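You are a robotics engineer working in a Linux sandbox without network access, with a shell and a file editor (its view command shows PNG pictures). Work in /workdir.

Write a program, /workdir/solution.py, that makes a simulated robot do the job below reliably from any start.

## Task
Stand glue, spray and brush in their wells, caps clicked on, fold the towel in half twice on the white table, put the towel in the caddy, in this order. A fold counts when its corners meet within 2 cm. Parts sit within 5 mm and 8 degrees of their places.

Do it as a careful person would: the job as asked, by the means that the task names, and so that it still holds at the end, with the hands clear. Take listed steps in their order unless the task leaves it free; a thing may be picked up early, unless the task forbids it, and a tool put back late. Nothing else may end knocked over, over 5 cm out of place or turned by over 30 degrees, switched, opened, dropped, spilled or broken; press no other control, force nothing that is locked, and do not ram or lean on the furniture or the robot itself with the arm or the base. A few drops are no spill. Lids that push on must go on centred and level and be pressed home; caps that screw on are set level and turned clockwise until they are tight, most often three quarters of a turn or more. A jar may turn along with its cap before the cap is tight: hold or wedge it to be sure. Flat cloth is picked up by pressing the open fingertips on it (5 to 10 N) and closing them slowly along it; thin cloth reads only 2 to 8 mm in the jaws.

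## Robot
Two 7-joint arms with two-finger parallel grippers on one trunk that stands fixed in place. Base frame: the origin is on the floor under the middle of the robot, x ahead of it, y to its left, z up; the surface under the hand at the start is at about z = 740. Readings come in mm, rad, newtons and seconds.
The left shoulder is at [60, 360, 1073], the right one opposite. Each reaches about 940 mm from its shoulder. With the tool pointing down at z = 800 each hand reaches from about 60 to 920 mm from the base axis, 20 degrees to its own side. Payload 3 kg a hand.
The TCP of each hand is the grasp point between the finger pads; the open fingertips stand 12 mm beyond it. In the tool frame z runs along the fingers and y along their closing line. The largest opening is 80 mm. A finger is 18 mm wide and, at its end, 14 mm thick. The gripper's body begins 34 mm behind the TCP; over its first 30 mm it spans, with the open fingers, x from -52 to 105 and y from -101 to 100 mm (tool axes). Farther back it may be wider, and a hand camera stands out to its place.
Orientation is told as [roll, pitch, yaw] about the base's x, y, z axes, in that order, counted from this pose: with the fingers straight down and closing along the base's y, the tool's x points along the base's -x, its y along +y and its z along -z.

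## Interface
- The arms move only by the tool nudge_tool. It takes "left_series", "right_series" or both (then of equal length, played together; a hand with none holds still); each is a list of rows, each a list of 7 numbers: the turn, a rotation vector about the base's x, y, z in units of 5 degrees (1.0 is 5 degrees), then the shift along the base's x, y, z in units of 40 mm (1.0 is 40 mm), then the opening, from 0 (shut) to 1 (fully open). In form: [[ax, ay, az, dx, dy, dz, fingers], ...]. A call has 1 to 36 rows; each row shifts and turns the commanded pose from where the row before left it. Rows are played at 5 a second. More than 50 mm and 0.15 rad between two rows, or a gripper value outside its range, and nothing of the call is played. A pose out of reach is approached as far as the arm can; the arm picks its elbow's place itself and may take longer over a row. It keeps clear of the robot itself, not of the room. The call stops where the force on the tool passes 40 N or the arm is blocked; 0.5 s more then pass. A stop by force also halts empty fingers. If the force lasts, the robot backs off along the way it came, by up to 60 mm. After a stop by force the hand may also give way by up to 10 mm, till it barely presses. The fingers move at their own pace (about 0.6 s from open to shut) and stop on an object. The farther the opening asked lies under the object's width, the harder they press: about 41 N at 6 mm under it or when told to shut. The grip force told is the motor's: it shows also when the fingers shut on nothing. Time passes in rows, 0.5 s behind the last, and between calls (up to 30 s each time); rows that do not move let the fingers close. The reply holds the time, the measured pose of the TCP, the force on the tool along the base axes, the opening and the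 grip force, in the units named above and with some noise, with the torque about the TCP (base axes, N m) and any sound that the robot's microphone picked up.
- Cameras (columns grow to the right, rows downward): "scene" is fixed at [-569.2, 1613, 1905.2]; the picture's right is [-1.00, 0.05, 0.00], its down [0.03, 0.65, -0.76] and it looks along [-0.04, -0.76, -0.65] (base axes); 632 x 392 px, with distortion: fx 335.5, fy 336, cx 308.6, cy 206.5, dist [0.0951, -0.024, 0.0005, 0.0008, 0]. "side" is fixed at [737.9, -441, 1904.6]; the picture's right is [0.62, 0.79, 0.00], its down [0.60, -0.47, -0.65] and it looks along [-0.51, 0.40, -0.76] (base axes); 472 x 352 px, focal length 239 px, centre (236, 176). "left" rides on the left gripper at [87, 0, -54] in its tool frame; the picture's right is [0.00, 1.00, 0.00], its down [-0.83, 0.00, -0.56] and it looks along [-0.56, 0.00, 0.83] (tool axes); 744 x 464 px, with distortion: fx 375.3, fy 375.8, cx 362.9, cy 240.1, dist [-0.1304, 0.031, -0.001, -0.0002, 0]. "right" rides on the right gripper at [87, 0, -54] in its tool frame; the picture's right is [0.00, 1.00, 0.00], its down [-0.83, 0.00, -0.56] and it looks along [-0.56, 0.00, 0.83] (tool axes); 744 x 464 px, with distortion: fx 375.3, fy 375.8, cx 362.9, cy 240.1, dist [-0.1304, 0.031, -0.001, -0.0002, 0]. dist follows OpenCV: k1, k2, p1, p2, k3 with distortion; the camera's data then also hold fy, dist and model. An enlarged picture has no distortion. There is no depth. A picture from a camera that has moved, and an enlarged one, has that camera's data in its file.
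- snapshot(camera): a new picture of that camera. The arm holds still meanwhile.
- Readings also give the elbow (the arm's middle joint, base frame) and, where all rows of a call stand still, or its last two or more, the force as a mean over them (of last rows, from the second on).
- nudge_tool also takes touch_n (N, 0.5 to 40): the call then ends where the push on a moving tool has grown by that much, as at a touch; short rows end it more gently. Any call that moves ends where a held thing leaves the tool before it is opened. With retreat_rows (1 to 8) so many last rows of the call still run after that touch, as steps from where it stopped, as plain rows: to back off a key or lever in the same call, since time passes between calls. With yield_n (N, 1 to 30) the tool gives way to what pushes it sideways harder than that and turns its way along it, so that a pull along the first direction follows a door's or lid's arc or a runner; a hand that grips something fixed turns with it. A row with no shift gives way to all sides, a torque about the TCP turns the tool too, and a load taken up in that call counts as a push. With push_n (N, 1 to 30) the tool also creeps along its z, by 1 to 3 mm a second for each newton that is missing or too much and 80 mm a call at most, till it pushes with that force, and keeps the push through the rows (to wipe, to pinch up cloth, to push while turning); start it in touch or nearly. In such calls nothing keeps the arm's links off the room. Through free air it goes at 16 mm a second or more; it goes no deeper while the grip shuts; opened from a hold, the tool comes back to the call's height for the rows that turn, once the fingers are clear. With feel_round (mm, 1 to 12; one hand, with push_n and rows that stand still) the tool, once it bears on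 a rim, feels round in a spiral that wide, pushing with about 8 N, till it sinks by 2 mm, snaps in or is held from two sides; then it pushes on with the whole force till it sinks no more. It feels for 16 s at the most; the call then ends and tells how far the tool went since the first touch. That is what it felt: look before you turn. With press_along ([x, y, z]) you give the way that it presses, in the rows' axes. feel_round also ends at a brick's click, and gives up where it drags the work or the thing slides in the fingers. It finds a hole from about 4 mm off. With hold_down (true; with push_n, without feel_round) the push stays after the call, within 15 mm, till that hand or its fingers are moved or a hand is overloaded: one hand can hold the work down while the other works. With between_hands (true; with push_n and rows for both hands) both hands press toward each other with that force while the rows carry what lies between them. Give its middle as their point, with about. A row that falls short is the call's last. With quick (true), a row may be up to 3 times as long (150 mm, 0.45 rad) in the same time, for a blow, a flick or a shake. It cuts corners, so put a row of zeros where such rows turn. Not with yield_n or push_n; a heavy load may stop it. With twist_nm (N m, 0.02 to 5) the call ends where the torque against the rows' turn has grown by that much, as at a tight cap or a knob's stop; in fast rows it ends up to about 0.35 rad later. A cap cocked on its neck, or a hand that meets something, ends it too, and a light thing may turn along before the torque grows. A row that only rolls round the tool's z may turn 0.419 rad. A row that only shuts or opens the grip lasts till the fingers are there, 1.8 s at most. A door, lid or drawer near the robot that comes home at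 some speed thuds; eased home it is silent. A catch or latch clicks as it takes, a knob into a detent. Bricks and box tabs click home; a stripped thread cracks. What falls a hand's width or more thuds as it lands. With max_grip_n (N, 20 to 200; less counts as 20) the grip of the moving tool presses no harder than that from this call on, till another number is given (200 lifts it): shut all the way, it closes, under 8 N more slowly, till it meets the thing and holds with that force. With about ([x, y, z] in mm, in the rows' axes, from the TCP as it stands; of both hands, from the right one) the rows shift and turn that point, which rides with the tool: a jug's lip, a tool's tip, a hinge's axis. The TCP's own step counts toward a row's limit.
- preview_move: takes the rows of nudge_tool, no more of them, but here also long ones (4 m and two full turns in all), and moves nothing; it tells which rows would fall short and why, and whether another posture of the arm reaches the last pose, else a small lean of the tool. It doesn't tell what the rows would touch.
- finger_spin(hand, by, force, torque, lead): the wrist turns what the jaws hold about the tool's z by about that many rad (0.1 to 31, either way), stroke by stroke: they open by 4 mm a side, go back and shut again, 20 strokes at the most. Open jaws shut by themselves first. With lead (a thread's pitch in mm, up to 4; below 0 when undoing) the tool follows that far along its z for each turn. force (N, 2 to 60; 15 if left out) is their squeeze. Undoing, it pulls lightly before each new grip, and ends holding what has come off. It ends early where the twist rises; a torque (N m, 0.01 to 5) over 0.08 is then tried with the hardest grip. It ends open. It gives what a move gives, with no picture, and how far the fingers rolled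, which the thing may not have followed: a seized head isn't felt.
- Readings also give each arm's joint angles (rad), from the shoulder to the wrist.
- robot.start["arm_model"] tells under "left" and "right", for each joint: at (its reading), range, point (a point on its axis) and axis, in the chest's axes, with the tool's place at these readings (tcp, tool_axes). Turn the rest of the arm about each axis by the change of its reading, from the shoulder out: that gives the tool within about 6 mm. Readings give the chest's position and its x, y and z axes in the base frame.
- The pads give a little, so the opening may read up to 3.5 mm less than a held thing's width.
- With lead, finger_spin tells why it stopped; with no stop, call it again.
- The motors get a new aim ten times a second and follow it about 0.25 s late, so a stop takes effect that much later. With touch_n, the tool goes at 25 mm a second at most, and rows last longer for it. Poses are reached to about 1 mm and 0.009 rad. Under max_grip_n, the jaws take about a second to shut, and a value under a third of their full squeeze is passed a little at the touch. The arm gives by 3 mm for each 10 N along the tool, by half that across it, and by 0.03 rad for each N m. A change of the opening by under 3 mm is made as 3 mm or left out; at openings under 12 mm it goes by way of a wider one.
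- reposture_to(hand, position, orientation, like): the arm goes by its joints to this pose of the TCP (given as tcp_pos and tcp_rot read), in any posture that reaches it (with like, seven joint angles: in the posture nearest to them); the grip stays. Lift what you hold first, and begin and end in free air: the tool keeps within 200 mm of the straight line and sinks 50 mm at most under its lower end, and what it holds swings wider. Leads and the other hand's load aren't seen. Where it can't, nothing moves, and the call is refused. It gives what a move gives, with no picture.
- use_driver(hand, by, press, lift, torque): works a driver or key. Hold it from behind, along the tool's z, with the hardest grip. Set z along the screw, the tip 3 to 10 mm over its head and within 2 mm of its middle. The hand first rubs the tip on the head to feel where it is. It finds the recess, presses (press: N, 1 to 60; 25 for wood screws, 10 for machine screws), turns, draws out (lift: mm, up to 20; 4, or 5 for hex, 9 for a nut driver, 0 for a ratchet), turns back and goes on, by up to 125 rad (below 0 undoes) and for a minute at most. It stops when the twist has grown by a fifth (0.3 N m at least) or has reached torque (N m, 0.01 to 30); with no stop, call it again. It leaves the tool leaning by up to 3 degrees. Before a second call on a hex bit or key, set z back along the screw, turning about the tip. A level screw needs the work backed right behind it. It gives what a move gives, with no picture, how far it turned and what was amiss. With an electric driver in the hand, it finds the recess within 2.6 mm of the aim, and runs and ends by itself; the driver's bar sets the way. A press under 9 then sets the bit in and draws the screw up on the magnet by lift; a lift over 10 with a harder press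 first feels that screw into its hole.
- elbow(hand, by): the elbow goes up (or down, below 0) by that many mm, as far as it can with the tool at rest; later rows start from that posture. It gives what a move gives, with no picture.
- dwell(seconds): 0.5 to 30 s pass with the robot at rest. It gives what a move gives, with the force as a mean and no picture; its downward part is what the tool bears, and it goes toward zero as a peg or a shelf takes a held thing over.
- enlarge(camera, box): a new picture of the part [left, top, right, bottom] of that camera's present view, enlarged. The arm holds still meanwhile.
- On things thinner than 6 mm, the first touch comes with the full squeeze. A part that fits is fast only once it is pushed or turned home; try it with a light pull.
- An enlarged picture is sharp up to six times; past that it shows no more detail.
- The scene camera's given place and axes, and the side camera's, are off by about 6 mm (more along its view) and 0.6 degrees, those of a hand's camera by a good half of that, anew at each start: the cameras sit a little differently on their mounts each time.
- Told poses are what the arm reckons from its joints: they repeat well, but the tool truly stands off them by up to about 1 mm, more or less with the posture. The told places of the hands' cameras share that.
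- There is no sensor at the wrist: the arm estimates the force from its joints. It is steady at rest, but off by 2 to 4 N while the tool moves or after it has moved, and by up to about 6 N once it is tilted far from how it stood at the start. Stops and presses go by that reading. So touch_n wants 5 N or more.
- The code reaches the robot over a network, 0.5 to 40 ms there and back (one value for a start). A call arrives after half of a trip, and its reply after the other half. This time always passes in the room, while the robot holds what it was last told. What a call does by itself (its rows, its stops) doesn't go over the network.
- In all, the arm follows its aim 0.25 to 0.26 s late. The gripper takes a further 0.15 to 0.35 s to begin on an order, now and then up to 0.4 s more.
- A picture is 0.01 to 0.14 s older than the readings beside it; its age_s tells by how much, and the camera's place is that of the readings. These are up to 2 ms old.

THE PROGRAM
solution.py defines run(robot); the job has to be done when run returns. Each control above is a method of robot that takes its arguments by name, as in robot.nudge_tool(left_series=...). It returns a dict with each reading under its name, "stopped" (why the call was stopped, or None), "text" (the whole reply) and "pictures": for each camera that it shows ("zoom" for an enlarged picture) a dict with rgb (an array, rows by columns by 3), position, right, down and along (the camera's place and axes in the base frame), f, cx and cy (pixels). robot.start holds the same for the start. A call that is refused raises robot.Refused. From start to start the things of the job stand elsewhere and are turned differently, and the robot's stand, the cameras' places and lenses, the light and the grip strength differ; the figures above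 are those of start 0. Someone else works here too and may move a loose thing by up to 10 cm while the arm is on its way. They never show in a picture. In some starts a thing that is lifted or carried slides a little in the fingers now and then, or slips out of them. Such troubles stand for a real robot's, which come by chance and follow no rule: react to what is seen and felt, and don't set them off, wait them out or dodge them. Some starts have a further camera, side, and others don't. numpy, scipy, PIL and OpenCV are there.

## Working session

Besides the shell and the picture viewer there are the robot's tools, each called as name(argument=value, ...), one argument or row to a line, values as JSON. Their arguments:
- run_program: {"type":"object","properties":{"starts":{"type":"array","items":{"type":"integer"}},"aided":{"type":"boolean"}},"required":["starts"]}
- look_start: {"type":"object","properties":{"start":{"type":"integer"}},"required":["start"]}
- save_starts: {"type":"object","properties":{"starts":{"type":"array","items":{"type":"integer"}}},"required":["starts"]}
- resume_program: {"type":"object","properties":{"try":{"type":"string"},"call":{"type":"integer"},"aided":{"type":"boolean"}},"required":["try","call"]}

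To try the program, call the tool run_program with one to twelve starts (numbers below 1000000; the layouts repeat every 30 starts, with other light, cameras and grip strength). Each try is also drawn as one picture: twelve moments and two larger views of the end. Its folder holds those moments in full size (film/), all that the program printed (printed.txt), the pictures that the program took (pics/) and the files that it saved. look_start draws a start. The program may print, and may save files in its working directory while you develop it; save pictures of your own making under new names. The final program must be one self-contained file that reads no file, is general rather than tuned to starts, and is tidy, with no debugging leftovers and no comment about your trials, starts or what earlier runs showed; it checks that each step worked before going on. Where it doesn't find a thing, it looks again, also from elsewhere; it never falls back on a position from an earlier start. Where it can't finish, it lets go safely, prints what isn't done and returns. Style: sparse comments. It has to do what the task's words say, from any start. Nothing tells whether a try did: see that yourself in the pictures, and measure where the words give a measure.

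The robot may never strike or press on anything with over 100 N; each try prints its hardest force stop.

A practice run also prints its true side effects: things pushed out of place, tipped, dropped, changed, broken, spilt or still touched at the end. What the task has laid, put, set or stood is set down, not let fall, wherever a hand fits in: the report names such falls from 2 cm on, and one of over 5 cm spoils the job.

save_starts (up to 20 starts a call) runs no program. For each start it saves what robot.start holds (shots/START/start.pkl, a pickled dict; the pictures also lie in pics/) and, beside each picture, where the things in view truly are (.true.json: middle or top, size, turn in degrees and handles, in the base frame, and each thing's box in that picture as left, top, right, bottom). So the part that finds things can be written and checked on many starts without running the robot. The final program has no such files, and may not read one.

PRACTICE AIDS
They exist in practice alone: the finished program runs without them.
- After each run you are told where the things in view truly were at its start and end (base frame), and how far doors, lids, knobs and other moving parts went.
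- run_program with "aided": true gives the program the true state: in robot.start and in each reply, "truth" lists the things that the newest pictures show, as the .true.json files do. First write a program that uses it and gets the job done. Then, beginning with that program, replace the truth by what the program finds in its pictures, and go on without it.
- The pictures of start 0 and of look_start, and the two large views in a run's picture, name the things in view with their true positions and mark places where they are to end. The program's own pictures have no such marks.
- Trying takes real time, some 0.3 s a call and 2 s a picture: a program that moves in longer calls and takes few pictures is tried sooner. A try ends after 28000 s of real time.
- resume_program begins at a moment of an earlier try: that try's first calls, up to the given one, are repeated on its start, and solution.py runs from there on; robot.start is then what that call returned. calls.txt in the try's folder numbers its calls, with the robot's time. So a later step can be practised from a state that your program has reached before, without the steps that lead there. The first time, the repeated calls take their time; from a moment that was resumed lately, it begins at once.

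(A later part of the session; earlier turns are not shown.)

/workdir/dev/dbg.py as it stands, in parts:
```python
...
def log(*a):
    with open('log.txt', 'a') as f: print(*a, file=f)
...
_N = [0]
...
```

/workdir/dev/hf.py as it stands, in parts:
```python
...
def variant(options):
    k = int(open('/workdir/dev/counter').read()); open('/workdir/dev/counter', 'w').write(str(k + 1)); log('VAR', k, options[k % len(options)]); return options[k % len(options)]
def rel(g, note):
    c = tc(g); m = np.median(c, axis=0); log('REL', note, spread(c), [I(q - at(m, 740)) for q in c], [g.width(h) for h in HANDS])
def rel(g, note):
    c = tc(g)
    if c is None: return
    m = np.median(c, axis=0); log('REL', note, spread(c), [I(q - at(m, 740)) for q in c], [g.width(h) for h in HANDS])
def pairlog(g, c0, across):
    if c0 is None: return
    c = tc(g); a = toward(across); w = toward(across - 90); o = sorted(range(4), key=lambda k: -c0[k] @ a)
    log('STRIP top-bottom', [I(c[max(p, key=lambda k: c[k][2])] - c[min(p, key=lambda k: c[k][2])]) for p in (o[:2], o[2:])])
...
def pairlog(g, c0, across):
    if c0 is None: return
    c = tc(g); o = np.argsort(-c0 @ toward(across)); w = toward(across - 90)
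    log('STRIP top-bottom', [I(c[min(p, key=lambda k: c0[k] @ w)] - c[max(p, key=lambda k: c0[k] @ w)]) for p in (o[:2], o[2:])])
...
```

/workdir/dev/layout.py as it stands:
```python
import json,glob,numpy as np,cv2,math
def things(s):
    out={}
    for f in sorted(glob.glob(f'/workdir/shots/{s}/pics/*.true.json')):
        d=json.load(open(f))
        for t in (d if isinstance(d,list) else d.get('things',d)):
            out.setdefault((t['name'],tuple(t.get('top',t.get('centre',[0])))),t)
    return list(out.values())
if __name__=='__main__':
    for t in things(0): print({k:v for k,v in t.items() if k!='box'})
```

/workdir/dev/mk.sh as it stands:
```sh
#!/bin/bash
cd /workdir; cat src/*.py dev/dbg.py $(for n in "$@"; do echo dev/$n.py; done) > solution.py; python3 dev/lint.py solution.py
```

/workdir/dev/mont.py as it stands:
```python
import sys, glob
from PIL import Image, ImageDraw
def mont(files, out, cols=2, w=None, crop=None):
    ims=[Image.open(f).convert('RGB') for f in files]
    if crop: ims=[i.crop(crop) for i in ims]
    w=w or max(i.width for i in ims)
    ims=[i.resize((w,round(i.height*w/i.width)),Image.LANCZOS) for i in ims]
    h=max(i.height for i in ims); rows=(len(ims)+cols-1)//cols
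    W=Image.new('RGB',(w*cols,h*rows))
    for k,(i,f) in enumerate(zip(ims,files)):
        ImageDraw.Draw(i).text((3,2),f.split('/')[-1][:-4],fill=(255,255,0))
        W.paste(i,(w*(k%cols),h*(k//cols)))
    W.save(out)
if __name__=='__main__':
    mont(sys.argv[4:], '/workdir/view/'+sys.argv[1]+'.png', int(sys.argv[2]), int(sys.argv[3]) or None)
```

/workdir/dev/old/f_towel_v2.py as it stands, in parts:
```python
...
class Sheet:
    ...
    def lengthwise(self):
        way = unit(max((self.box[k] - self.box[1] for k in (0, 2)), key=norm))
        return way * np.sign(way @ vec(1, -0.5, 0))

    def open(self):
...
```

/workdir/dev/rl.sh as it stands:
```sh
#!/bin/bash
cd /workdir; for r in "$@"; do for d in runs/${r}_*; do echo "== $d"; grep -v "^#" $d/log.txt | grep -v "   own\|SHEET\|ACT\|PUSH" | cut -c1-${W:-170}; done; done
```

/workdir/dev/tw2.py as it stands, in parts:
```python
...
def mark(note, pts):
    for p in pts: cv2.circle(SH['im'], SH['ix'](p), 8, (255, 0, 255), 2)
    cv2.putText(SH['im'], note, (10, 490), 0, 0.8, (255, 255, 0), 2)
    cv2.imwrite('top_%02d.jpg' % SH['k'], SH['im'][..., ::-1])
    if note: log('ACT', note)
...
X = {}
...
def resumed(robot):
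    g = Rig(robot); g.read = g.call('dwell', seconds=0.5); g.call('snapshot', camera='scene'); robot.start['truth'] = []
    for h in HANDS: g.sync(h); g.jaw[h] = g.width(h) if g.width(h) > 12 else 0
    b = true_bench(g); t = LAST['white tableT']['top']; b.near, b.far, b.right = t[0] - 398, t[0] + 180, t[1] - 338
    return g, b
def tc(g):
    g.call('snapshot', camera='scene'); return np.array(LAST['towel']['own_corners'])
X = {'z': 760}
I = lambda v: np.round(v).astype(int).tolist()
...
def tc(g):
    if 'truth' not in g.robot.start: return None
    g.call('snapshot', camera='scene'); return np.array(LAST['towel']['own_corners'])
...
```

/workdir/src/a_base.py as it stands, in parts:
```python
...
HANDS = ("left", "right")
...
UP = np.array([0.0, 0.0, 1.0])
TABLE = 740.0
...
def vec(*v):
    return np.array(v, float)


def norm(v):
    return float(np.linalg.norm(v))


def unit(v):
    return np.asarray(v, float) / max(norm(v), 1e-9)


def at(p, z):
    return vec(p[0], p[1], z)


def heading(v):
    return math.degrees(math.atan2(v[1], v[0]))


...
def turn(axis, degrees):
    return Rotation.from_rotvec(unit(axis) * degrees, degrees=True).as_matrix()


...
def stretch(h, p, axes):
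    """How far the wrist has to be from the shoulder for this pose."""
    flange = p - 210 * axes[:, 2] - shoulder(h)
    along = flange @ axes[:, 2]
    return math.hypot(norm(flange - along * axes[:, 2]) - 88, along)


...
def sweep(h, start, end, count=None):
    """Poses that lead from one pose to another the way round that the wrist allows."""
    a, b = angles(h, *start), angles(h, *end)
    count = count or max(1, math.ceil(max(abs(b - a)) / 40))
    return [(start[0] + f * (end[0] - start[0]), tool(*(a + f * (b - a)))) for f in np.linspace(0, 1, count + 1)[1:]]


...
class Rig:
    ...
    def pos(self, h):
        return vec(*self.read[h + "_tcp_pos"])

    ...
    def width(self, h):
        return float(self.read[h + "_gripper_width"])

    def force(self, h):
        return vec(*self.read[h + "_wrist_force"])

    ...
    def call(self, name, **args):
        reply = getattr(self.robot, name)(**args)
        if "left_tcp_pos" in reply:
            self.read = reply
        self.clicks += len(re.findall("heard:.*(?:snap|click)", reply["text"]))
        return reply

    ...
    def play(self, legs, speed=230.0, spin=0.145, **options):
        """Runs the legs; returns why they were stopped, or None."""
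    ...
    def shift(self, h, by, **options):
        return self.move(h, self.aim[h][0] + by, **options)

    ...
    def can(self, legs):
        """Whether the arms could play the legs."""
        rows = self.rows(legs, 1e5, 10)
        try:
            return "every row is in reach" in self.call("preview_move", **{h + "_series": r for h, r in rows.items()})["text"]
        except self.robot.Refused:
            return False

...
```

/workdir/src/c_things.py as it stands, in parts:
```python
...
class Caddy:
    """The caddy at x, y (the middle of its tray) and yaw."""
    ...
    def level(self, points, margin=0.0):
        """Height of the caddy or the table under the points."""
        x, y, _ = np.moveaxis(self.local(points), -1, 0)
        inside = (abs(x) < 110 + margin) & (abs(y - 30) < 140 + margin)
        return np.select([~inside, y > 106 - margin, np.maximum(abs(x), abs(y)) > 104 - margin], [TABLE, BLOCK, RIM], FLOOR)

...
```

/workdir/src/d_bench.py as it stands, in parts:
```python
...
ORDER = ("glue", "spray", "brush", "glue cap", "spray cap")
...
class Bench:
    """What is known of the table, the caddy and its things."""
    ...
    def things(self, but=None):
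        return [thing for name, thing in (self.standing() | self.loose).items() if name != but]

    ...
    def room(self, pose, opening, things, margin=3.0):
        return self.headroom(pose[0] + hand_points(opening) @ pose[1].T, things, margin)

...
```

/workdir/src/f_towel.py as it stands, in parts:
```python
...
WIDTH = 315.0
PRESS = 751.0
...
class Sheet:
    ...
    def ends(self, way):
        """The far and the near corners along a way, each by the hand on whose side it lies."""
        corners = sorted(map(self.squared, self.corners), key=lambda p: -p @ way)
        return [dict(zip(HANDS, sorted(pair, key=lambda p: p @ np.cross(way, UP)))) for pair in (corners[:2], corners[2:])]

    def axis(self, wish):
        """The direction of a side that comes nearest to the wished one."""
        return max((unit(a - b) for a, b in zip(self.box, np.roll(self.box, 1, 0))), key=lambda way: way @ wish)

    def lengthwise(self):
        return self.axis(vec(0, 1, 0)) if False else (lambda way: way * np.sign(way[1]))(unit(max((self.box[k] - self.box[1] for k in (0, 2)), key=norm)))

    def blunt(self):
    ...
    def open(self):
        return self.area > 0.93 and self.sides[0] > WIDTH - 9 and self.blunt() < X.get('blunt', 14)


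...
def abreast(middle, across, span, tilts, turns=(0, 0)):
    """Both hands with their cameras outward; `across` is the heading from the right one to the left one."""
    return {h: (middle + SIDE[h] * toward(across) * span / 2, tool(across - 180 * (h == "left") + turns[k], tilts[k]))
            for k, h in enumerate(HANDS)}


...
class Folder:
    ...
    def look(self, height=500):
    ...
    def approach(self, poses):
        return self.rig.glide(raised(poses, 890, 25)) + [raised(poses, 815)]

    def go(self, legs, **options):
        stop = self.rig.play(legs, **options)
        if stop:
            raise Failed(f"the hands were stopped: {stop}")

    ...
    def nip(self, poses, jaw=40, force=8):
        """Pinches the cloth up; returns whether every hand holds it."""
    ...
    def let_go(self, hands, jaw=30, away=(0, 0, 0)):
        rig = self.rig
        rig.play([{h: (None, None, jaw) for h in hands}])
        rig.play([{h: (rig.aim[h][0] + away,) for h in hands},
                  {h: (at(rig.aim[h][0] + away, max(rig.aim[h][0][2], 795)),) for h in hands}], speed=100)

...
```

```bash
cd /workdir && python3 dev/layout2.py | sed -e 's/\[shirt[^]]*\]//g' | cut -c1-110
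```

```text
 0 edge 251 ty -183  towel [480.0, -156.0] caddy [480.0, 129.0] yaw 7 ymin 7 [box leaflet x838..1032 y-53..367
 1 edge 251 ty -233  towel [453.0, -236.0] caddy [461.0, 220.0] yaw 127 ymin 30
 2 edge 251 ty -333  towel [454.0, -276.0] caddy [457.0, 165.0] yaw -133 ymin -32 [winder leaflet x838..1032 y
 3 edge 251 ty -233  towel [467.0, -154.0] caddy [424.0, 41.0] yaw 8 ymin -83
 4 edge 251 ty -333  towel [459.0, -289.0] caddy [397.0, 94.0] yaw -97 ymin -36
 5 edge 301 ty -183  towel [531.0, -126.0] caddy [539.0, 390.0] yaw 141 ymin 188
 6 edge 301 ty -283  towel [477.0, -239.0] caddy [548.0, 102.0] yaw 84 ymin -19
 7 edge 251 ty -183  towel [466.0, -181.0] caddy [470.0, 284.0] yaw 165 ymin 91
 8 edge 351 ty -283  towel [586.0, -267.0] caddy [629.0, 24.0] yaw 1 ymin -88
 9 edge 251 ty -183  towel [431.0, -160.0] caddy [477.0, 267.0] yaw 85 ymin 148 [winder leaflet x838..1032 y-5
10 edge 251 ty -183  towel [415.0, -184.0] caddy [509.0, 303.0] yaw 174 ymin 122
11 edge 301 ty -133  towel [515.0, -121.0] caddy [468.0, 179.0] yaw -14 ymin 46 [winder leaflet x888..1082 y-4
12 edge 301 ty -283  towel [514.0, -253.0] caddy [471.0, 236.0] yaw -128 ymin 45 [box leaflet x888..1082 y-153
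13 edge 251 ty -134  towel [480.0, -170.0] caddy [389.0, 223.0] yaw -21 ymin 81
14 edge 251 ty -233  towel [466.0, -280.0] caddy [629.0, 150.0] yaw 69 ymin 8 [winder leaflet x838..1032 y-553
15 edge 251 ty -333  towel [471.0, -377.0] caddy [503.0, 101.0] yaw 13 ymin -31 [winder leaflet x838..1032 y-6
16 edge 251 ty -283  towel [436.0, -273.0] caddy [461.0, 104.0] yaw -14 ymin -29
17 edge 351 ty -283  towel [550.0, -275.0] caddy [637.0, 154.0] yaw 156 ymin -47
18 edge 351 ty -333  towel [586.0, -317.0] caddy [609.0, 52.0] yaw 75 ymin -83
19 edge 251 ty -233  towel [439.0, -152.0] caddy [520.0, 318.0] yaw 163 ymin 123 [box leaflet x838..1032 y-103
20 edge 251 ty -233  towel [458.0, -222.0] caddy [423.0, 280.0] yaw -176 ymin 103 [box leaflet x838..1032 y-10
21 edge 251 ty -233  towel [437.0, -252.0] caddy [451.0, 188.0] yaw -127 ymin -2 [winder leaflet x838..1032 y-
22 edge 251 ty -183  towel [452.0, -137.0] [winder leaflet x838..1032 y-503..-83 z1005] caddy [607.0, 249.0] y
23 edge 251 ty -134  towel [434.0, -120.0] caddy [460.0, 327.0] yaw 163 ymin 132 [box leaflet x838..1032 y-3..
24 edge 251 ty -283  towel [457.0, -262.0] caddy [461.0, 90.0] yaw -20 ymin -51 [box leaflet x838..1032 y-153.
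25 edge 251 ty -233  towel [466.0, -269.0] caddy [443.0, 211.0] yaw -99 ymin 75 [winder leaflet x838..1032 y-5
26 edge 351 ty -283  towel [566.0, -277.0] caddy [566.0, 139.0] yaw -96 ymin 12
27 edge 251 ty -333  towel [446.0, -291.0] caddy [630.0, 152.0] yaw 104 ymin 4
28 edge 301 ty -283  towel [518.0, -308.0] caddy [626.0, 251.0] yaw 137 ymin 52
29 edge 251 ty -333  towel [450.0, -352.0] caddy [517.0, 195.0] yaw 155 ymin -5
```

View /workdir/view/a.png

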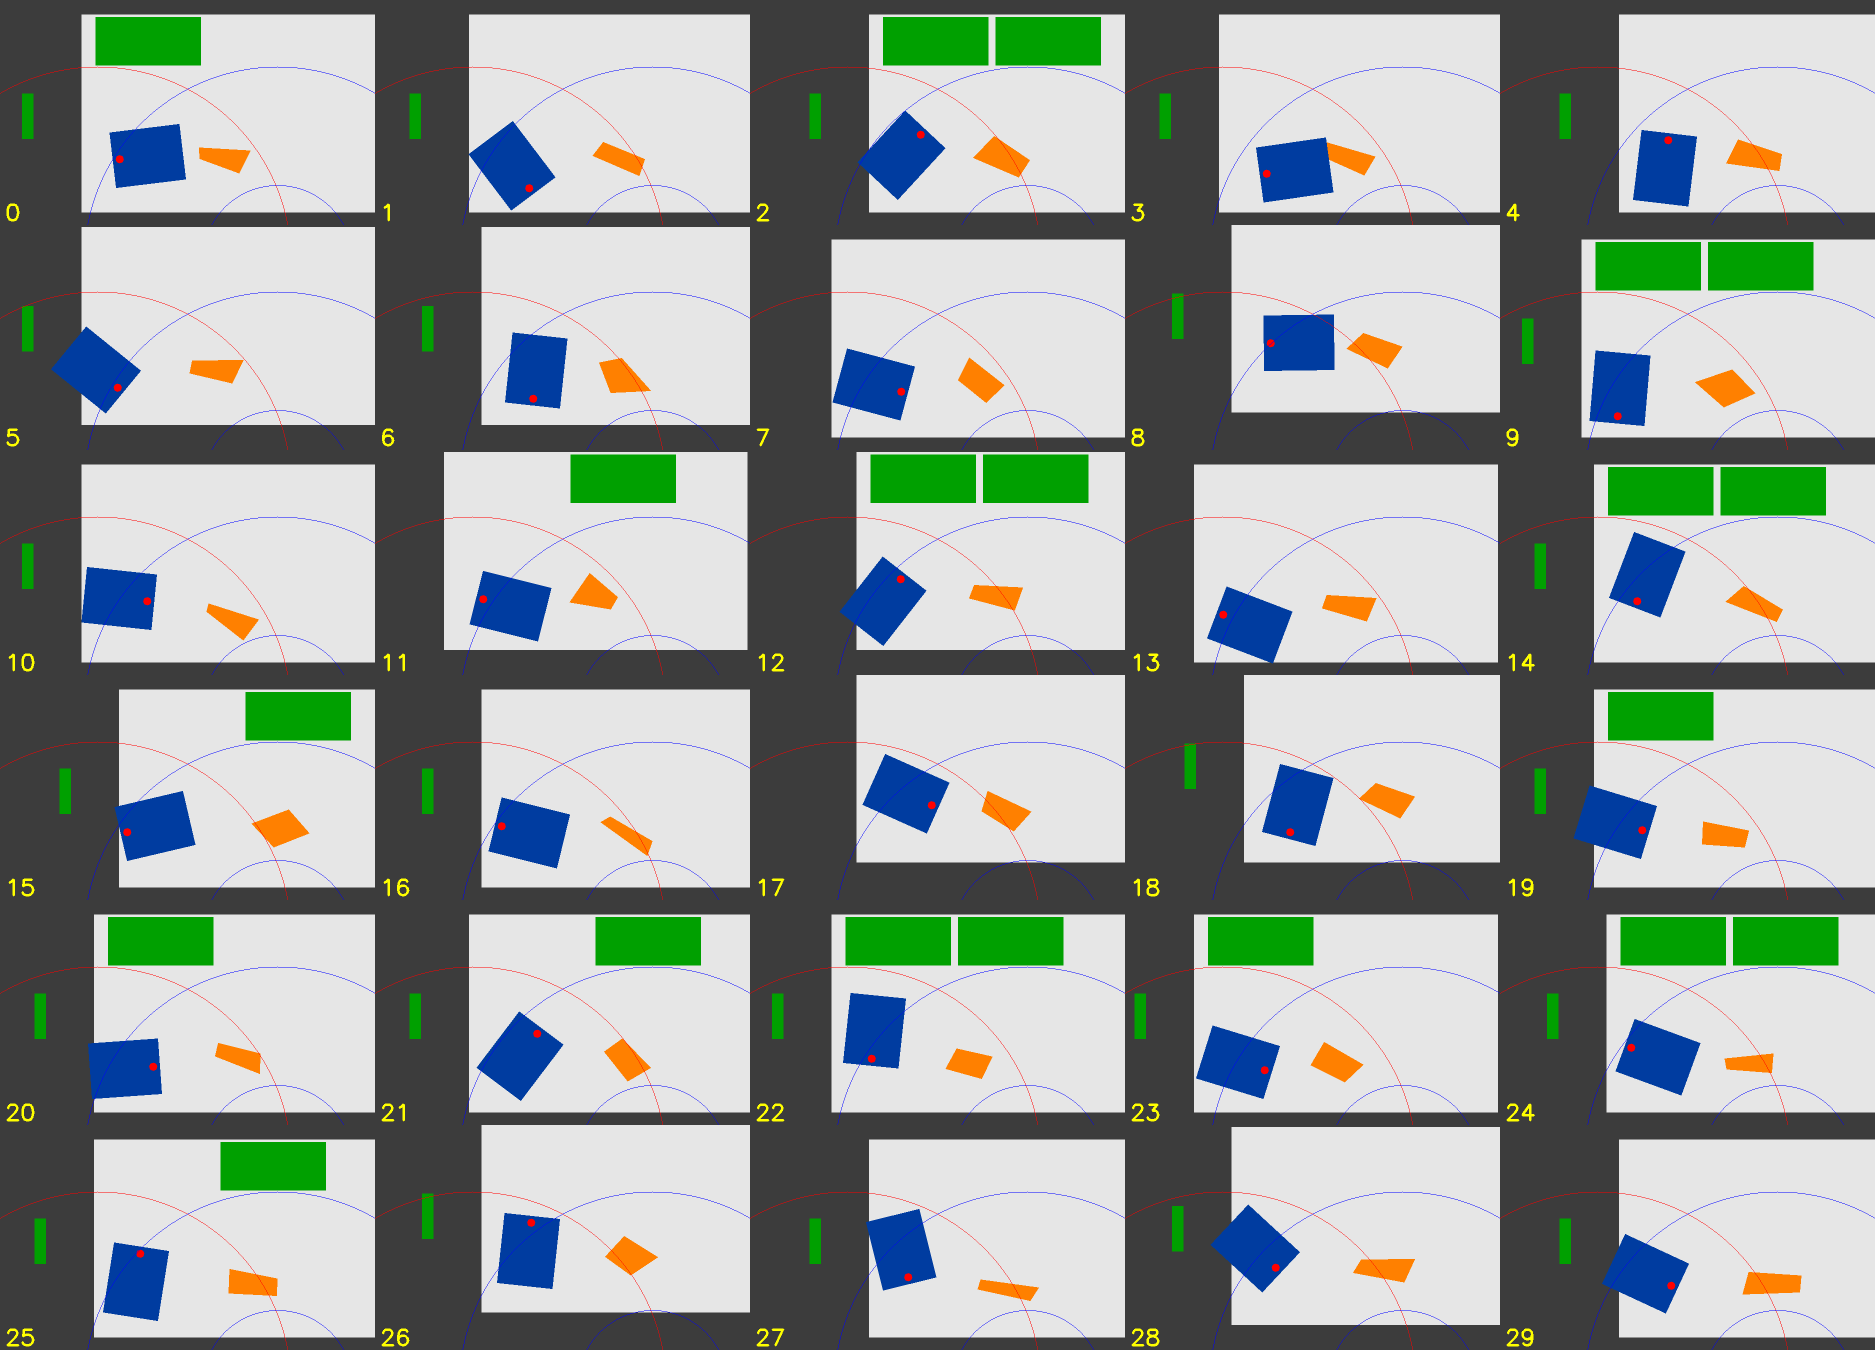

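```bash
cd /workdir && cat >> dev/lib.py <<'EOF'
def true_layout(s):
    src = open('/workdir/dev/layout.py').read().split("if __name__")[0]; ns = {}; exec(src, ns)
    T = ns['things'](s); b = Bench(None)
    t = [u for u in T if u['name'] == 'white table'][0]['top']; b.near, b.far, b.right = t[0] - 398, t[0] + 180, t[1] - 338
    c = [u for u in T if u['name'] == 'caddy' and 'top' in u][0]; b.caddy = Caddy((*c['top'][:2], c['yaw'])); b.done = set(ORDER)
    return b
EOF
cat > dev/t2.py <<'EOF'
exec(open('/workdir/dev/lib.py').read()); X={}
for s in range(30):
    b=true_layout(s); f=Folder(b)
    full=next((y for y in range(70,-200,-5) if b.caddy.level(np.linspace((b.near,y,PRESS),(f.start+WIDTH+40,y,PRESS),20),22).max()==TABLE),None)
    lane=max(f.side - WIDTH / 2 - 20, min(f.side - WIDTH / 2, b.right + 125 + WIDTH / 2))
    st=[round(stretch('left',*abreast(vec(x,lane,754),180,132,(-17,-17))['left'])) for x in (565,500)]
    print(s,'near',round(b.near),'side',f.side,'full',full,'lane',round(lane),'right',round(b.right),'stretch',st)
EOF
python3 dev/t2.py
```

```text
0 near 248 side -30 full -20 lane -208 right -521 stretch [609, 576]
1 near 248 side -75 full 5 lane -252 right -571 stretch [646, 614]
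2 near 248 side -140 full -60 lane -318 right -671 stretch [701, 671]
3 near 248 side -120 full -110 lane -288 right -571 stretch [676, 646]
4 near 248 side -145 full -60 lane -322 right -671 stretch [705, 676]
5 near 298 side 70 full 70 lane -108 right -521 stretch [531, 493]
6 near 298 side -105 full -45 lane -282 right -621 stretch [671, 640]
7 near 248 side -25 full 70 lane -202 right -521 stretch [605, 571]
8 near 348 side -125 full -115 lane -302 right -621 stretch [688, 658]
9 near 248 side 60 full 70 lane -118 right -521 stretch [539, 501]
10 near 248 side 5 full 70 lane -172 right -521 stretch [581, 546]
11 near 298 side 5 full 20 lane -172 right -471 stretch [581, 546]
12 near 298 side -60 full 20 lane -238 right -621 stretch [634, 601]
13 near 248 side 40 full 55 lane -138 right -472 stretch [554, 517]
14 near 248 side -30 full -20 lane -208 right -571 stretch [609, 576]
15 near 248 side -70 full -55 lane -248 right -671 stretch [642, 610]
16 near 248 side -70 full -55 lane -248 right -621 stretch [642, 610]
17 near 348 side -150 full -70 lane -328 right -621 stretch [709, 680]
18 near 348 side -130 full -110 lane -308 right -671 stretch [692, 662]
19 near 248 side 10 full 70 lane -168 right -571 stretch [577, 542]
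20 near 248 side -20 full 70 lane -198 right -571 stretch [601, 567]
21 near 248 side -110 full -35 lane -288 right -571 stretch [675, 645]
22 near 248 side 45 full 70 lane -132 right -521 stretch [550, 513]
23 near 248 side 20 full 70 lane -158 right -472 stretch [570, 534]
24 near 248 side -90 full -75 lane -268 right -621 stretch [658, 627]
25 near 248 side -35 full 50 lane -212 right -571 stretch [613, 580]
26 near 348 side -100 full -15 lane -278 right -621 stretch [667, 636]
27 near 248 side -100 full -20 lane -278 right -671 stretch [667, 636]
28 near 298 side -50 full 20 lane -228 right -621 stretch [625, 593]
29 near 248 side -115 full -35 lane -292 right -671 stretch [679, 649]
```

```bash
cd /workdir && cp src/g_fold.py dev/old_g_fold.py && python3 - <<'EOF'
import re
s=open('src/f_towel.py').read()
s=s.replace('''        return self.axis(vec(0, 1, 0)) if False else (lambda way: way * np.sign(way[1]))(unit(max((self.box[k] - self.box[1] for k in (0, 2)), key=norm)))
''','''        way = unit(max((self.box[k] - self.box[1] for k in (0, 2)), key=norm))
        return way if way[1] > 0 else -way
''')
open('src/f_towel.py','w').write(s)
EOF
cat > src/g_fold.py <<'EOF'

    # ------------------------------------------------------------ folding

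    def midline(self, sheet, way, insets):
        """Middle, heading and length of the line across `way` that halves the towel, less an inset at each end."""
        far, near = sheet.ends(way)
        left, right = ((far[h] + near[h]) / 2 for h in HANDS)
        left, right = left + insets[0] * unit(right - left), right + insets[1] * unit(left - right)
        return (left + right) / 2, heading(left - right) % 360, norm(left - right)

    def lay(self, span, tilts, y):
        """Legs that let the hanging halves down beyond the table's edge and draw them over it, which straightens their hems."""
        edge = self.bench.near
        end = max(edge + 240, 550)
        path = [(edge + 140, 930, 25), (edge - 10, 930, 45), (edge - 10, 825, 45), (edge + 110, 815, 45), (edge + 150, 810, 40),
                (end - 62, 795, 20), (end - 22, 772, 8), (end, 762, 0)]
        return [{h: (p, turn((0, 1, 0), roll) @ axes) for h, (p, axes) in abreast(vec(x, y, z), 90, span, tilts).items()}
                for x, z, roll in path]

    def lane_fits(self, legs):
        """Whether the left hand, and the cloth's side beside it, pass the caddy."""
        poses = [leg["left"] for leg in legs]
        between = [pose for a, b in zip(poses, poses[1:]) for pose in sweep("left", a, b, 3)]
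        side = np.linspace(at(poses[1][0], PRESS), at(poses[-1][0], PRESS), 14) + (20, 18, 0)
        return (self.bench.caddy.level(side, 18).max() == TABLE
                and all(self.bench.room(pose, 30, self.bench.things(), 12) > 5 for pose in between))

    def fold_legs(self, middle, across, span, lean, options):
        """Legs that lift the towel by its midline, turn it and lay it down, or None if the arms can't."""
        poses = abreast(at(middle, PRESS), across, span, lean)
        for tilts in options:
            y = next((y for y in np.arange(70 - span / 2, -400, -10) if self.lane_fits(self.lay(span, tilts, y))), -400)
            over = vec(480, y, 930)
            legs = [abreast(at(middle, 930), across, span, lean) | {"speed": 110}]
            legs += [abreast(at(middle, 930) + f * (over - at(middle, 930)), across + f * (90 - across), span, lean)
                     for f in np.linspace(0, 1, 2 + int(abs(across - 90) / 16))[1:]]
            legs += [abreast(over, 90, span, tilts)] + self.lay(span, tilts, y)
            if self.rig.can(self.approach(poses) + [poses] + legs):
                log('  lane', y, tilts)  #D
                return legs
        return None

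    def settle(self, hands, free, force):
        rig = self.rig
        for _ in range(3):
            push = {h: rig.force(h)[2] - free[h] for h in hands}
            if all(abs(value - force) < 2 for value in push.values()):
                break
            rig.play([{h: (rig.aim[h][0] + 0.36 * (push[h] - force) * UP,) for h in hands}], speed=25)

    def bear(self, poses, jaw, force):
        """Sets the open fingertips on the cloth with a force; returns what was felt in free air."""
        rig = self.rig
        self.go(self.approach(poses) + [{h: (p + 14 * UP, None, jaw) for h, (p, _) in poses.items()} | {"speed": 100}])
        lag = {h: np.clip(rig.aim[h][0] - rig.pos(h), -2, 2) for h in poses}
        free = {h: rig.force(h)[2] for h in poses}
        rig.play([{h: (p + lag[h] + UP,) for h, (p, _) in poses.items()}], speed=30)
        self.settle(poses, free, force)
        return free

    def pinch(self, hands):
        rig = self.rig
        rig.play([{h: (None, None, 0) for h in hands}], max_grip_n=40)
        rig.play([{h: (rig.aim[h][0] + 3 * UP, None, 0) for h in hands}, {**{h: () for h in hands}, "rows": 2}], max_grip_n=200)
        log('PINCH', [rig.width(h) for h in hands])  #D

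    def fold(self, legs):
        rig = self.rig
        rig.play(legs[:1])
        log('HANG', [rig.width(h) for h in HANDS]); rel(rig, 'hang')  #D
        stop = rig.play(legs[1:], speed=130, spin=0.11)
        log('LAID', stop); rel(rig, 'laid')  #D
        self.place = (rig.aim["left"][0] + rig.aim["right"][0]) / 2 - (70, 0, 0)
        self.let_go(HANDS, 30, (10, 0, 0))

    def first_fold(self, sheet):
        middle, across, span = self.midline(sheet, sheet.axis(vec(1, 0, 0)), (16, 16))
        poses = abreast(at(middle, PRESS), across, span, (0, 0))
        mark('fold1', [p for p, _ in poses.values()]); c = tc(self.rig)  #D
        legs = self.fold_legs(middle, across, span, (0, 0), [(0, 0), (-8, 0)])
        if not self.nip(poses, 44):
            return self.let_go(HANDS)
        self.fold(legs)
        pairlog(self.rig, c, across)  #D
        return True

    def second_fold(self, sheet):
        rig = self.rig
        middle, across, span = self.midline(sheet, sheet.lengthwise(), (16, 12))
        poses = abreast(at(middle, PRESS + 3), across, span, (-17, -17))
        mark('fold2', [p for p, _ in poses.values()]); c = tc(self.rig)  #D
        legs = self.fold_legs(middle, across, span, (-17, -17), [(-17, -17), (-12, -20), (-8, -20)])
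        free = self.bear(poses, 44, 11)
        if X.get('pre', 1):  #D
            rig.play([{h: (None, None, 0) for h in HANDS}], max_grip_n=40)
            down = {h: (rig.aim[h][0],) for h in HANDS}
            rig.play([{h: (rig.aim[h][0] + 3.5 * UP,) for h in HANDS}, {h: (rig.aim[h][0] + 8 * UP, None, 46) for h in HANDS} | {"rows": 4}])
            rig.play([down], speed=25)
            self.settle(HANDS, free, 11)
        self.pinch(HANDS)
        self.fold(legs)
        rel(rig, 'PACKET')  #D
        return True
EOF
cat > dev/e50.py <<'EOF'
def main(robot):
    g, b = resumed(robot); f = Folder(b); c0 = tc(g); f.place = c0.mean(0); s = f.look()
    if not f.first_fold(s): return
    s = f.look(420); log('STRIP at call', _N[0])
    if not f.second_fold(s): return
    s = f.look(350); log('PACKET at call', _N[0])
EOF
bash dev/mk.sh tw2 hf e50; ls runs | tail -5
```

```text
NO ATTR held setter 913
088_start7
089_start22
090_start22
091_start22
092_start22
```

resume_program(
  try="088_start22",
  call=306,
  aided=true,
)

```text
start 22: the program ran to its end; ended at 478 s after 49 calls; force stops 0; side effects: none; picture: runs/093_start22/film.png
truly, at the start (base frame, mm): glue stick middle [559.0, 316.0, 786.0], turned 84.0 degrees; bed spray middle [546.0, 195.0, 792.0], turned 84.0 degrees; nozzle brush middle [669.0, 242.0, 752.0], turned 174.0 degrees; glue cap middle [606.0, 189.0, 757.0], turned 84.0 degrees; spray cap middle [618.0, 310.0, 760.0], turned 84.0 degrees; towel middle [452.0, -137.0, 764.0], its own corners [[407.0, -148.0, 746.0], [473.0, -219.0, 754.0], [385.0, -176.0, 741.0], [451.0, -22.0, 741.0]], 18% lying open; white table top [646.0, -183.0, 740.0], turned -90.0 degrees; caddy top [607.0, 249.0, 744.0],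 turned 84.0 degrees; winder leaflet middle [935.0, -293.0, 873.0], turned -90.0 degrees; caddy middle [577.0, 252.0, 756.0], turned 84.0 degrees; fan carrier middle [636.0, 639.0, 764.0], turned 0.0 degrees; box leaflet middle [935.0, 157.0, 873.0], turned -90.0 degrees
truly, at the end (base frame, mm): glue stick middle [457.0, 195.0, 786.0], turned 83.0 degrees; bed spray middle [465.0, 264.0, 792.0], turned 84.0 degrees; nozzle brush middle [473.0, 333.0, 795.0], turned -20.0 degrees; glue cap middle [457.0, 195.0, 822.0], turned 85.0 degrees; spray cap middle [465.0, 264.0, 830.0], turned 84.0 degrees; towel middle [477.0, -34.0, 746.0], its own corners [[419.0, 60.0, 746.0], [366.0, -22.0, 743.0], [364.0, -20.0, 741.0], [419.0, 51.0, 743.0]], 30% lying open; white table top [646.0, -183.0, 740.0], turned -90.0 degrees; caddy top [607.0, 249.0, 744.0], turned 84.0 degrees; caddy middle [577.0, 252.0, 756.0], turned 84.0 degrees
```

```bash
cd /workdir && bash dev/rl.sh 093; ls runs/093_start22; python3 dev/mont.py a 3 500 runs/093_start22/top_*.jpg
```

```text
== runs/093_start22
  lane -89.36674586509397 (0, 0)
NIP {'l': 6.6, 'r': 7.4} [(2.3, 32.1), (2.3, 31.4)]
HANG [2.3, 2.3]
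REL hang spread 317 / 317 [[-16, -153, 37], [3, -152, 41], [4, 163, 36], [-3, 152, 38]] [2.3, 2.3]
LAID None
REL laid spread 319 / 319 [[3, -154, 9], [0, -156, 1], [-1, 164, 1], [0, 154, 3]] [2.3, 2.3]
STRIP top-bottom [[1, -9, 2], [3, 1, 9]]
STRIP at call 25
  lane -24.0570057083211 (-17, -17)
PINCH [2.3, 3.8]
HANG [2.3, 3.4]
REL hang spread 48 / 61 [[-22, -17, 38], [22, 0, 2], [20, 6, 1], [-20, 0, 41]] [2.3, 3.4]
LAID None
REL laid spread 97 / 97 [[26, 45, 5], [-26, -38, 3], [-28, -36, 1], [26, 36, 3]] [2.7, 3.8]
REL PACKET spread 98 / 98 [[26, 44, 6], [-26, -38, 3], [-28, -36, 1], [26, 36, 3]] [30.4, 29.6]
PACKET at call 49
calls.txt
film
film.png
log.txt
pics
printed.txt
solution.py
top_01.jpg
top_02.jpg
top_03.jpg
```

View /workdir/view/a.png

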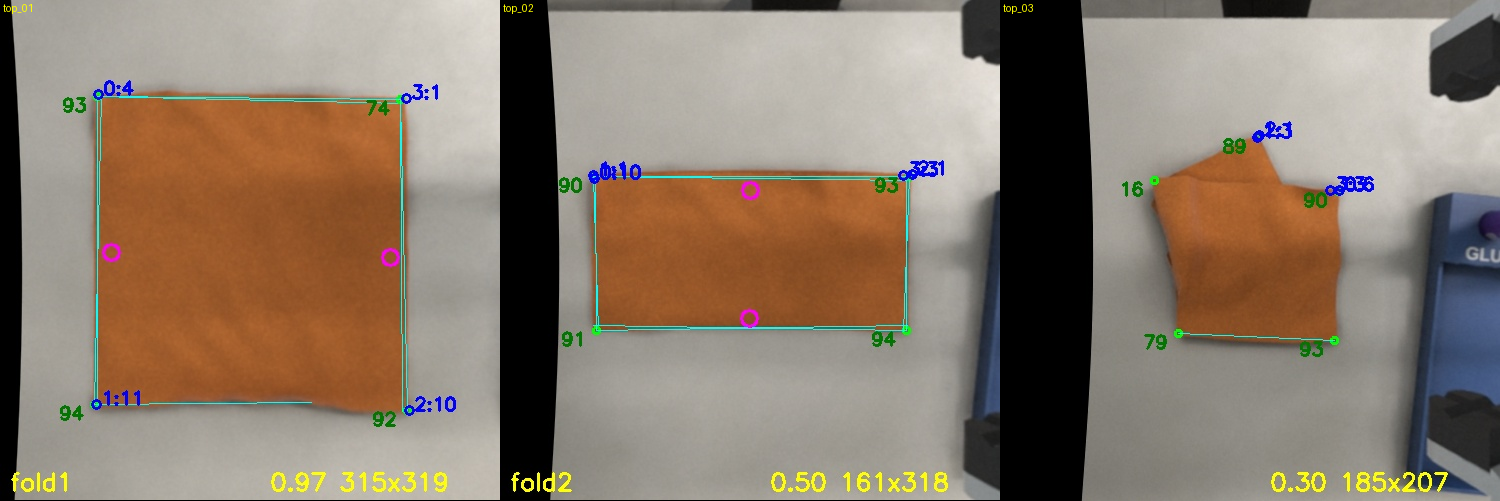

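```bash
cd /workdir && cat dev/e41.py; for r in runs/07* runs/06[6-9]*; do f=$(grep -c TAKE $r/log.txt); if [ "$f" != 0 ]; then echo "== $r"; grep -h "VAR\|TAKE hang\|PACKET" $r/log.txt | cut -c1-150; fi; done
```

```text
exec(open('/workdir/dev/e40.py').read().split('def main')[0])
def zj(g, note, h='left'):
    z = g.call('enlarge', camera=h, box=[273, 250, 453, 460])['pictures']['zoom']['rgb']; cv2.imwrite('pic_%03d_%s.png' % (_N[0], note), np.clip(255 * (z[..., ::-1] / 200.) ** 0.6, 0, 255).astype(np.uint8))
def main(robot):
    v = dict(il=14, ir=12, F=14); g, b = resumed(robot); f = Folder(b); c0 = tc(g); f.place = c0.mean(0) + (78, 0, 0)
    s = f.look(420); mid, across, span = f.midline(s, s.lengthwise(), 0)
    mid = mid + toward(across) * (v['ir'] - v['il']) / 2; span -= v['il'] + v['ir']; t = (-8, -20)
    press2(f, abreast(at(mid, PRESS + 3), across, span, t), 80, v['F'])
    for j in (55, 30, 14, 0):
        g.play([{h: (None, None, j) for h in HANDS} | {'rows': 4, 'slow': True}], max_grip_n=200); take(g, c0, 'jaw %d' % j); zj(g, 'j%d' % j)
    for z in (765, 800, 860, 935):
        g.play([abreast(at(mid, z), across, span, t)], speed=60); take(g, c0, 'z%d' % z); zj(g, 'z%d' % z)
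    g.wait(10); take(g, c0, '10s')
== runs/070_start7
== runs/071_start7
VAR 0 {'j1': 18, 'j2': 58}
TAKE hang R(out,in) L(out,in) [[-8, 167, 54], [58, 142, 5], [7, 140, 43], [54, 171, 1]] [3.0, 3.0] [0, -2]
REL PACKET spread 116 / 116 [[-46, 3, 2], [45, -22, 1], [18, -3, 1], [-18, 75, 1]] [29.9, 29.9]
== runs/072_start12
VAR 1 {'j1': 18, 'j2': 58}
TAKE hang R(out,in) L(out,in) [[6, 132, 45], [-3, 151, 44], [19, 154, 46], [14, 160, 39]] [4.5, 3.5] [-2, -1]
REL PACKET spread 18 / 18 [[-1, 9, 4], [10, -5, 1], [1, -6, 1], [-1, 5, 4]] [30.1, 29.4]
== runs/073_start7
VAR 2 {'j1': 0, 'j2': 46}
TAKE hang R(out,in) L(out,in) [[-3, 147, 42], [-1, 147, 42], [-6, 141, 46], [-5, 163, 37]] [3.5, 3.2] [0, -2]
REL PACKET spread 57 / 57 [[-2, -40, 1], [2, -6, 1], [2, 6, 3], [-6, 18, 2]] [30.4, 30.1]
== runs/074_start12
VAR 3 {'j1': 0, 'j2': 46}
TAKE hang R(out,in) L(out,in) [[0, 146, 44], [-3, 159, 39], [1, 150, 48], [1, 154, 36]] [4.5, 3.5] [-2, -2]
REL PACKET spread 12 / 13 [[0, 2, 13], [7, 0, 8], [0, 0, 9], [-3, -6, 5]] [30.4, 30.4]
== runs/066_start7
VAR 0 {'il': 26, 'ir': 14, 'F': 8}
TAKE hang R(out,in) L(out,in) [[2, 144, 52], [18, 148, 38], [2, 150, 54], [15, 164, 35]] [3.9, 3.9] [-1, -1]
REL PACKET spread 29 / 29 [[6, 11, 1], [-8, -11, 2], [-6, -7, 1], [14, 7, 1]] [30.4, 29.9]
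== runs/067_start12
VAR 1 {'il': 26, 'ir': 14, 'F': 8}
TAKE hang R(out,in) L(out,in) [[5, 149, 56], [28, 151, 28], [4, 151, 62], [7, 165, 55]] [3.8, 4.5] [0, -4]
REL PACKET spread 49 / 49 [[2, 7, 5], [6, 1, 5], [-2, -1, 7], [-30, -30, 1]] [30.4, 30.4]
== runs/068_start7
VAR 2 {'il': 26, 'ir': 14, 'F': 14}
TAKE hang R(out,in) L(out,in) [[-15, 140, 65], [3, 146, 49], [0, 150, 56], [7, 168, 41]] [3.5, 3.9] [0, -1]
REL PACKET spread 24 / 24 [[7, 14, 1], [-7, -4, 3], [-11, -2, 1], [7, 2, 1]] [29.7, 29.9]
== runs/069_start12
VAR 3 {'il': 26, 'ir': 14, 'F': 14}
TAKE hang R(out,in) L(out,in) [[-3, 160, 59], [16, 164, 32], [5, 154, 56], [5, 161, 48]] [3.5, 5.1] [2, -3]
REL PACKET spread 35 / 36 [[3, 10, 3], [5, 0, 6], [-3, 0, 7], [-24, -14, 1]] [29.4, 29.8]
```

```bash
cd /workdir && for r in runs/06[6-9]* runs/07[0-4]*; do echo "== $r"; grep -h "VAR\|TAKE\|PUSH" $r/log.txt | grep -v "hang\|z8\|z9\|10s" | sed 's/R(out,in) L(out,in)//' | cut -c1-130; done
```

```text
== runs/066_start7
VAR 0 {'il': 26, 'ir': 14, 'F': 8}
PUSH {'left': (np.float64(1.9), np.float64(758.2)), 'right': (np.float64(-0.3), np.float64(757.7))}
PUSH {'left': (np.float64(6.1), np.float64(758.0)), 'right': (np.float64(1.6), np.float64(756.0))}
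PUSH {'left': (np.float64(5.8), np.float64(758.0)), 'right': (np.float64(5.2), np.float64(755.8))}
TAKE shut  [[1, 33, 2], [6, 22, 1], [2, 36, 1], [4, 27, 1]] [3.9, 3.9] [7, 7]
TAKE hard  [[1, 33, 2], [6, 21, 1], [2, 36, 1], [4, 27, 1]] [3.9, 3.9] [3, 2]
== runs/067_start12
VAR 1 {'il': 26, 'ir': 14, 'F': 8}
PUSH {'left': (np.float64(1.0), np.float64(758.1)), 'right': (np.float64(-1.3), np.float64(758.0))}
PUSH {'left': (np.float64(4.1), np.float64(757.2)), 'right': (np.float64(2.4), np.float64(756.5))}
PUSH {'left': (np.float64(5.5), np.float64(757.1)), 'right': (np.float64(4.8), np.float64(756.4))}
TAKE shut  [[5, 32, 2], [5, 27, 6], [3, 36, 2], [0, 34, 1]] [4.2, 4.5] [7, 9]
TAKE hard  [[5, 31, 2], [5, 27, 5], [2, 35, 2], [0, 34, 1]] [4.2, 4.5] [3, 2]
== runs/068_start7
VAR 2 {'il': 26, 'ir': 14, 'F': 14}
PUSH {'left': (np.float64(2.6), np.float64(758.2)), 'right': (np.float64(-0.2), np.float64(757.7))}
PUSH {'left': (np.float64(8.5), np.float64(757.9)), 'right': (np.float64(4.2), np.float64(755.8))}
PUSH {'left': (np.float64(12.0), np.float64(757.8)), 'right': (np.float64(10.5), np.float64(755.7))}
TAKE shut  [[-1, 34, 3], [-1, 31, 1], [0, 41, 2], [-1, 38, 1]] [3.9, 4.6] [14, 13]
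TAKE hard  [[-1, 34, 3], [-2, 31, 1], [0, 41, 2], [-1, 38, 1]] [3.7, 4.4] [9, 7]
== runs/069_start12
VAR 3 {'il': 26, 'ir': 14, 'F': 14}
PUSH {'left': (np.float64(-0.7), np.float64(758.1)), 'right': (np.float64(-1.7), np.float64(757.5))}
PUSH {'left': (np.float64(6.0), np.float64(757.0)), 'right': (np.float64(6.7), np.float64(756.3))}
PUSH {'left': (np.float64(9.3), np.float64(756.9)), 'right': (np.float64(10.9), np.float64(756.2))}
TAKE shut  [[4, 35, 3], [3, 31, 5], [1, 37, 2], [-1, 36, 1]] [4.2, 5.4] [13, 11]
TAKE hard  [[4, 35, 3], [3, 31, 5], [2, 36, 2], [-1, 35, 1]] [3.8, 5.4] [9, 5]
== runs/070_start7
PUSH {'left': (np.float64(3.1), np.float64(757.4)), 'right': (np.float64(-1.1), np.float64(758.0))}
PUSH {'left': (np.float64(7.4), np.float64(757.1)), 'right': (np.float64(5.8), np.float64(755.5))}
PUSH {'left': (np.float64(10.5), np.float64(757.0)), 'right': (np.float64(9.3), np.float64(755.4))}
TAKE jaw 55  [[0, 11, 3], [0, 10, 1], [-3, 16, 1], [-4, 15, 1]] [52.9, 52.9] [13, 14]
TAKE jaw 30  [[1, 23, 3], [1, 22, 1], [-3, 27, 2], [-5, 27, 1]] [28.5, 28.1] [12, 13]
TAKE jaw 14  [[0, 31, 1], [3, 21, 1], [-1, 34, 1], [-1, 27, 1]] [13.1, 12.2] [2, 0]
TAKE jaw 0  [[-2, 32, 2], [4, 19, 1], [2, 34, 1], [3, 26, 1]] [3.7, 3.2] [3, 1]
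TAKE z765  [[-2, 30, 2], [4, 17, 1], [4, 33, 1], [6, 25, 1]] [3.7, 3.2] [0, -2]
== runs/071_start7
VAR 0 {'j1': 18, 'j2': 58}
PUSH 2 [np.float64(10.8), np.float64(10.7)]
TAKE first  [[-1, 10, 3], [-1, 7, 1], [-3, 14, 1], [-2, 10, 1]] [18.2, 18.2] [7, 10]
TAKE open  [[2, 1, 3], [2, -3, 1], [2, 4, 2], [2, -1, 1]] [58.0, 58.2] [2, 0]
PUSH 0 [np.float64(9.4), np.float64(12.7)]
TAKE shut  [[-1, 29, 3], [-1, 24, 1], [1, 25, 2], [0, 22, 1]] [3.0, 3.0] [7, 12]
== runs/072_start12
VAR 1 {'j1': 18, 'j2': 58}
PUSH 2 [np.float64(9.3), np.float64(10.8)]
TAKE first  [[3, 13, 3], [1, 12, 4], [-2, 17, 1], [-4, 15, 1]] [17.9, 17.6] [10, 8]
TAKE open  [[-4, 0, 3], [-6, -1, 4], [6, 1, 1], [4, 0, 1]] [57.9, 57.6] [0, -3]
PUSH 0 [np.float64(10.9), np.float64(9.8)]
TAKE shut  [[4, 17, 4], [1, 16, 5], [10, 22, 2], [8, 21, 1]] [4.5, 3.8] [10, 9]
== runs/073_start7
VAR 2 {'j1': 0, 'j2': 46}
PUSH 2 [np.float64(9.9), np.float64(10.2)]
TAKE first  [[-7, 19, 3], [-7, 16, 1], [-6, 24, 3], [-9, 25, 1]] [4.4, 2.8] [11, 8]
TAKE open  [[-4, 1, 3], [-5, -1, 1], [1, 4, 2], [-3, 4, 1]] [46.2, 45.8] [0, -2]
PUSH 0 [np.float64(10.3), np.float64(11.8)]
TAKE shut  [[-2, 17, 3], [-3, 14, 1], [0, 24, 3], [-4, 25, 1]] [7.6, 3.2] [8, 11]
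== runs/074_start12
VAR 3 {'j1': 0, 'j2': 46}
PUSH 2 [np.float64(9.4), np.float64(11.4)]
TAKE first  [[3, 21, 4], [1, 19, 5], [-4, 22, 2], [-6, 21, 1]] [3.8, 3.5] [9, 12]
TAKE open  [[2, 2, 3], [-1, 0, 4], [2, 0, 1], [-1, -1, 1]] [45.8, 46.1] [-1, -2]
PUSH 1 [np.float64(10.2), np.float64(11.3)]
TAKE shut  [[2, 22, 4], [0, 19, 6], [-2, 21, 2], [-5, 20, 1]] [4.5, 3.5] [11, 11]
```

```bash
cd /workdir && cat > dev/e51.py <<'EOF'
def take(g, c0, note):
    c = tc(g); m = c0[:, 1].mean(); o = sorted(range(4), key=lambda k: (c0[k, 1] > m, -c0[k, 2]))
    log('TAKE', note, [I([c[k, 0] - c0[k, 0], (c[k, 1] - c0[k, 1]) * np.sign(m - c0[k, 1]), c[k, 2] - 740]) for k in o], [g.width(h) for h in HANDS], [round(g.force(h)[2]) for h in HANDS])
def zj(g, note, h='left'):
    z = g.call('enlarge', camera=h, box=[273, 250, 453, 460])['pictures']['zoom']['rgb']; cv2.imwrite('pic_%03d_%s.png' % (_N[0], note), np.clip(255 * (z[..., ::-1] / 200.) ** 0.6, 0, 255).astype(np.uint8))
V = [dict(mode='seq', lift=8), dict(mode='both'), dict(mode='seq', lift=25)]
def main(robot):
    v = dict(il=16, ir=12, F=11, jl=44, jr=44) | variant(V); g, b = resumed(robot); f = Folder(b); c0 = tc(g); f.place = c0.mean(0) + (78, 0, 0)
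    s = f.look(420); middle, across, span = f.midline(s, s.lengthwise(), (v['il'], v['ir']))
    poses = abreast(at(middle, PRESS + 3), across, span, (-17, -17))
    legs = f.fold_legs(middle, across, span, (-17, -17), [(-17, -17), (-12, -20), (-8, -20)])
    if v['mode'] == 'both':
        f.bear(poses, v['jl'], v['F']); zj(g, 'set'); f.pinch(HANDS)
    else:
        f.go(f.approach(poses) + [{h: (p + 14 * UP, None, v['j' + h[0]]) for h, (p, _) in poses.items()} | {"speed": 100}])
        lag = {h: np.clip(g.aim[h][0] - g.pos(h), -2, 2) for h in poses}; free = {h: g.force(h)[2] for h in poses}
        for h in HANDS[::-1]:
            g.play([{h: (poses[h][0] + lag[h] + UP,)}], speed=30); f.settle([h], free, v['F']); zj(g, 'set' + h); f.pinch([h])
            if h == 'right': g.shift(h, v['lift'] * UP, speed=40); take(g, c0, 'right')
    take(g, c0, 'shut'); zj(g, 'shut')
    f.fold(legs); rel(g, 'PACKET'); f.look(350)
EOF
echo 0 > dev/counter; bash dev/mk.sh tw2 hf e51
```

```text
NO ATTR held setter 913
```

resume_program(
  try="093_start22",
  call=25,
  aided=true,
)

```text
start 22: the program ran to its end; ended at 41 s after 11 calls; force stops 0; side effects: none; picture: runs/094_start22/film.png
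truly, at the start (base frame, mm): glue stick middle [559.0, 316.0, 786.0], turned 84.0 degrees; bed spray middle [546.0, 195.0, 792.0], turned 84.0 degrees; nozzle brush middle [669.0, 242.0, 752.0], turned 174.0 degrees; glue cap middle [606.0, 189.0, 757.0], turned 84.0 degrees; spray cap middle [618.0, 310.0, 760.0], turned 84.0 degrees; towel middle [452.0, -137.0, 764.0], its own corners [[407.0, -148.0, 746.0], [473.0, -219.0, 754.0], [385.0, -176.0, 741.0], [451.0, -22.0, 741.0]], 18% lying open; white table top [646.0, -183.0, 740.0], turned -90.0 degrees; caddy top [607.0, 249.0, 744.0], turned 84.0 degrees; winder leaflet middle [935.0, -293.0, 873.0], turned -90.0 degrees; caddy middle [577.0, 252.0, 756.0], turned 84.0 degrees; fan carrier middle [636.0, 639.0, 764.0], turned 0.0 degrees; box leaflet middle [935.0, 157.0, 873.0], turned -90.0 degrees
truly, at the end (base frame, mm): glue stick middle [559.0, 316.0, 786.0], turned 84.0 degrees; bed spray middle [546.0, 195.0, 792.0], turned 84.0 degrees; nozzle brush middle [669.0, 242.0, 752.0], turned 174.0 degrees; glue cap middle [606.0, 189.0, 757.0], turned 84.0 degrees; spray cap middle [618.0, 310.0, 760.0], turned 84.0 degrees; towel middle [452.0, -137.0, 764.0], its own corners [[407.0, -148.0, 746.0], [473.0, -219.0, 754.0], [385.0, -176.0, 741.0], [451.0, -22.0, 741.0]], 18% lying open; white table top [646.0, -183.0, 740.0], turned -90.0 degrees; caddy top [607.0, 249.0, 744.0], turned 84.0 degrees; caddy middle [577.0, 252.0, 756.0], turned 84.0 degrees
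```

```bash
cd /workdir && sed -n '305,308p;329,333p' runs/093_start22/calls.txt | cut -c1-100; echo 0 > dev/counter
```

```text
305 400.1 s dwell
306 400.1 s snapshot
307 401.1 s dwell
308 401.1 s snapshot
329 430.7 s nudge_tool
330 431.7 s dwell
331 431.7 s snapshot
332 432.1 s snapshot
333 432.2 s preview_move
```

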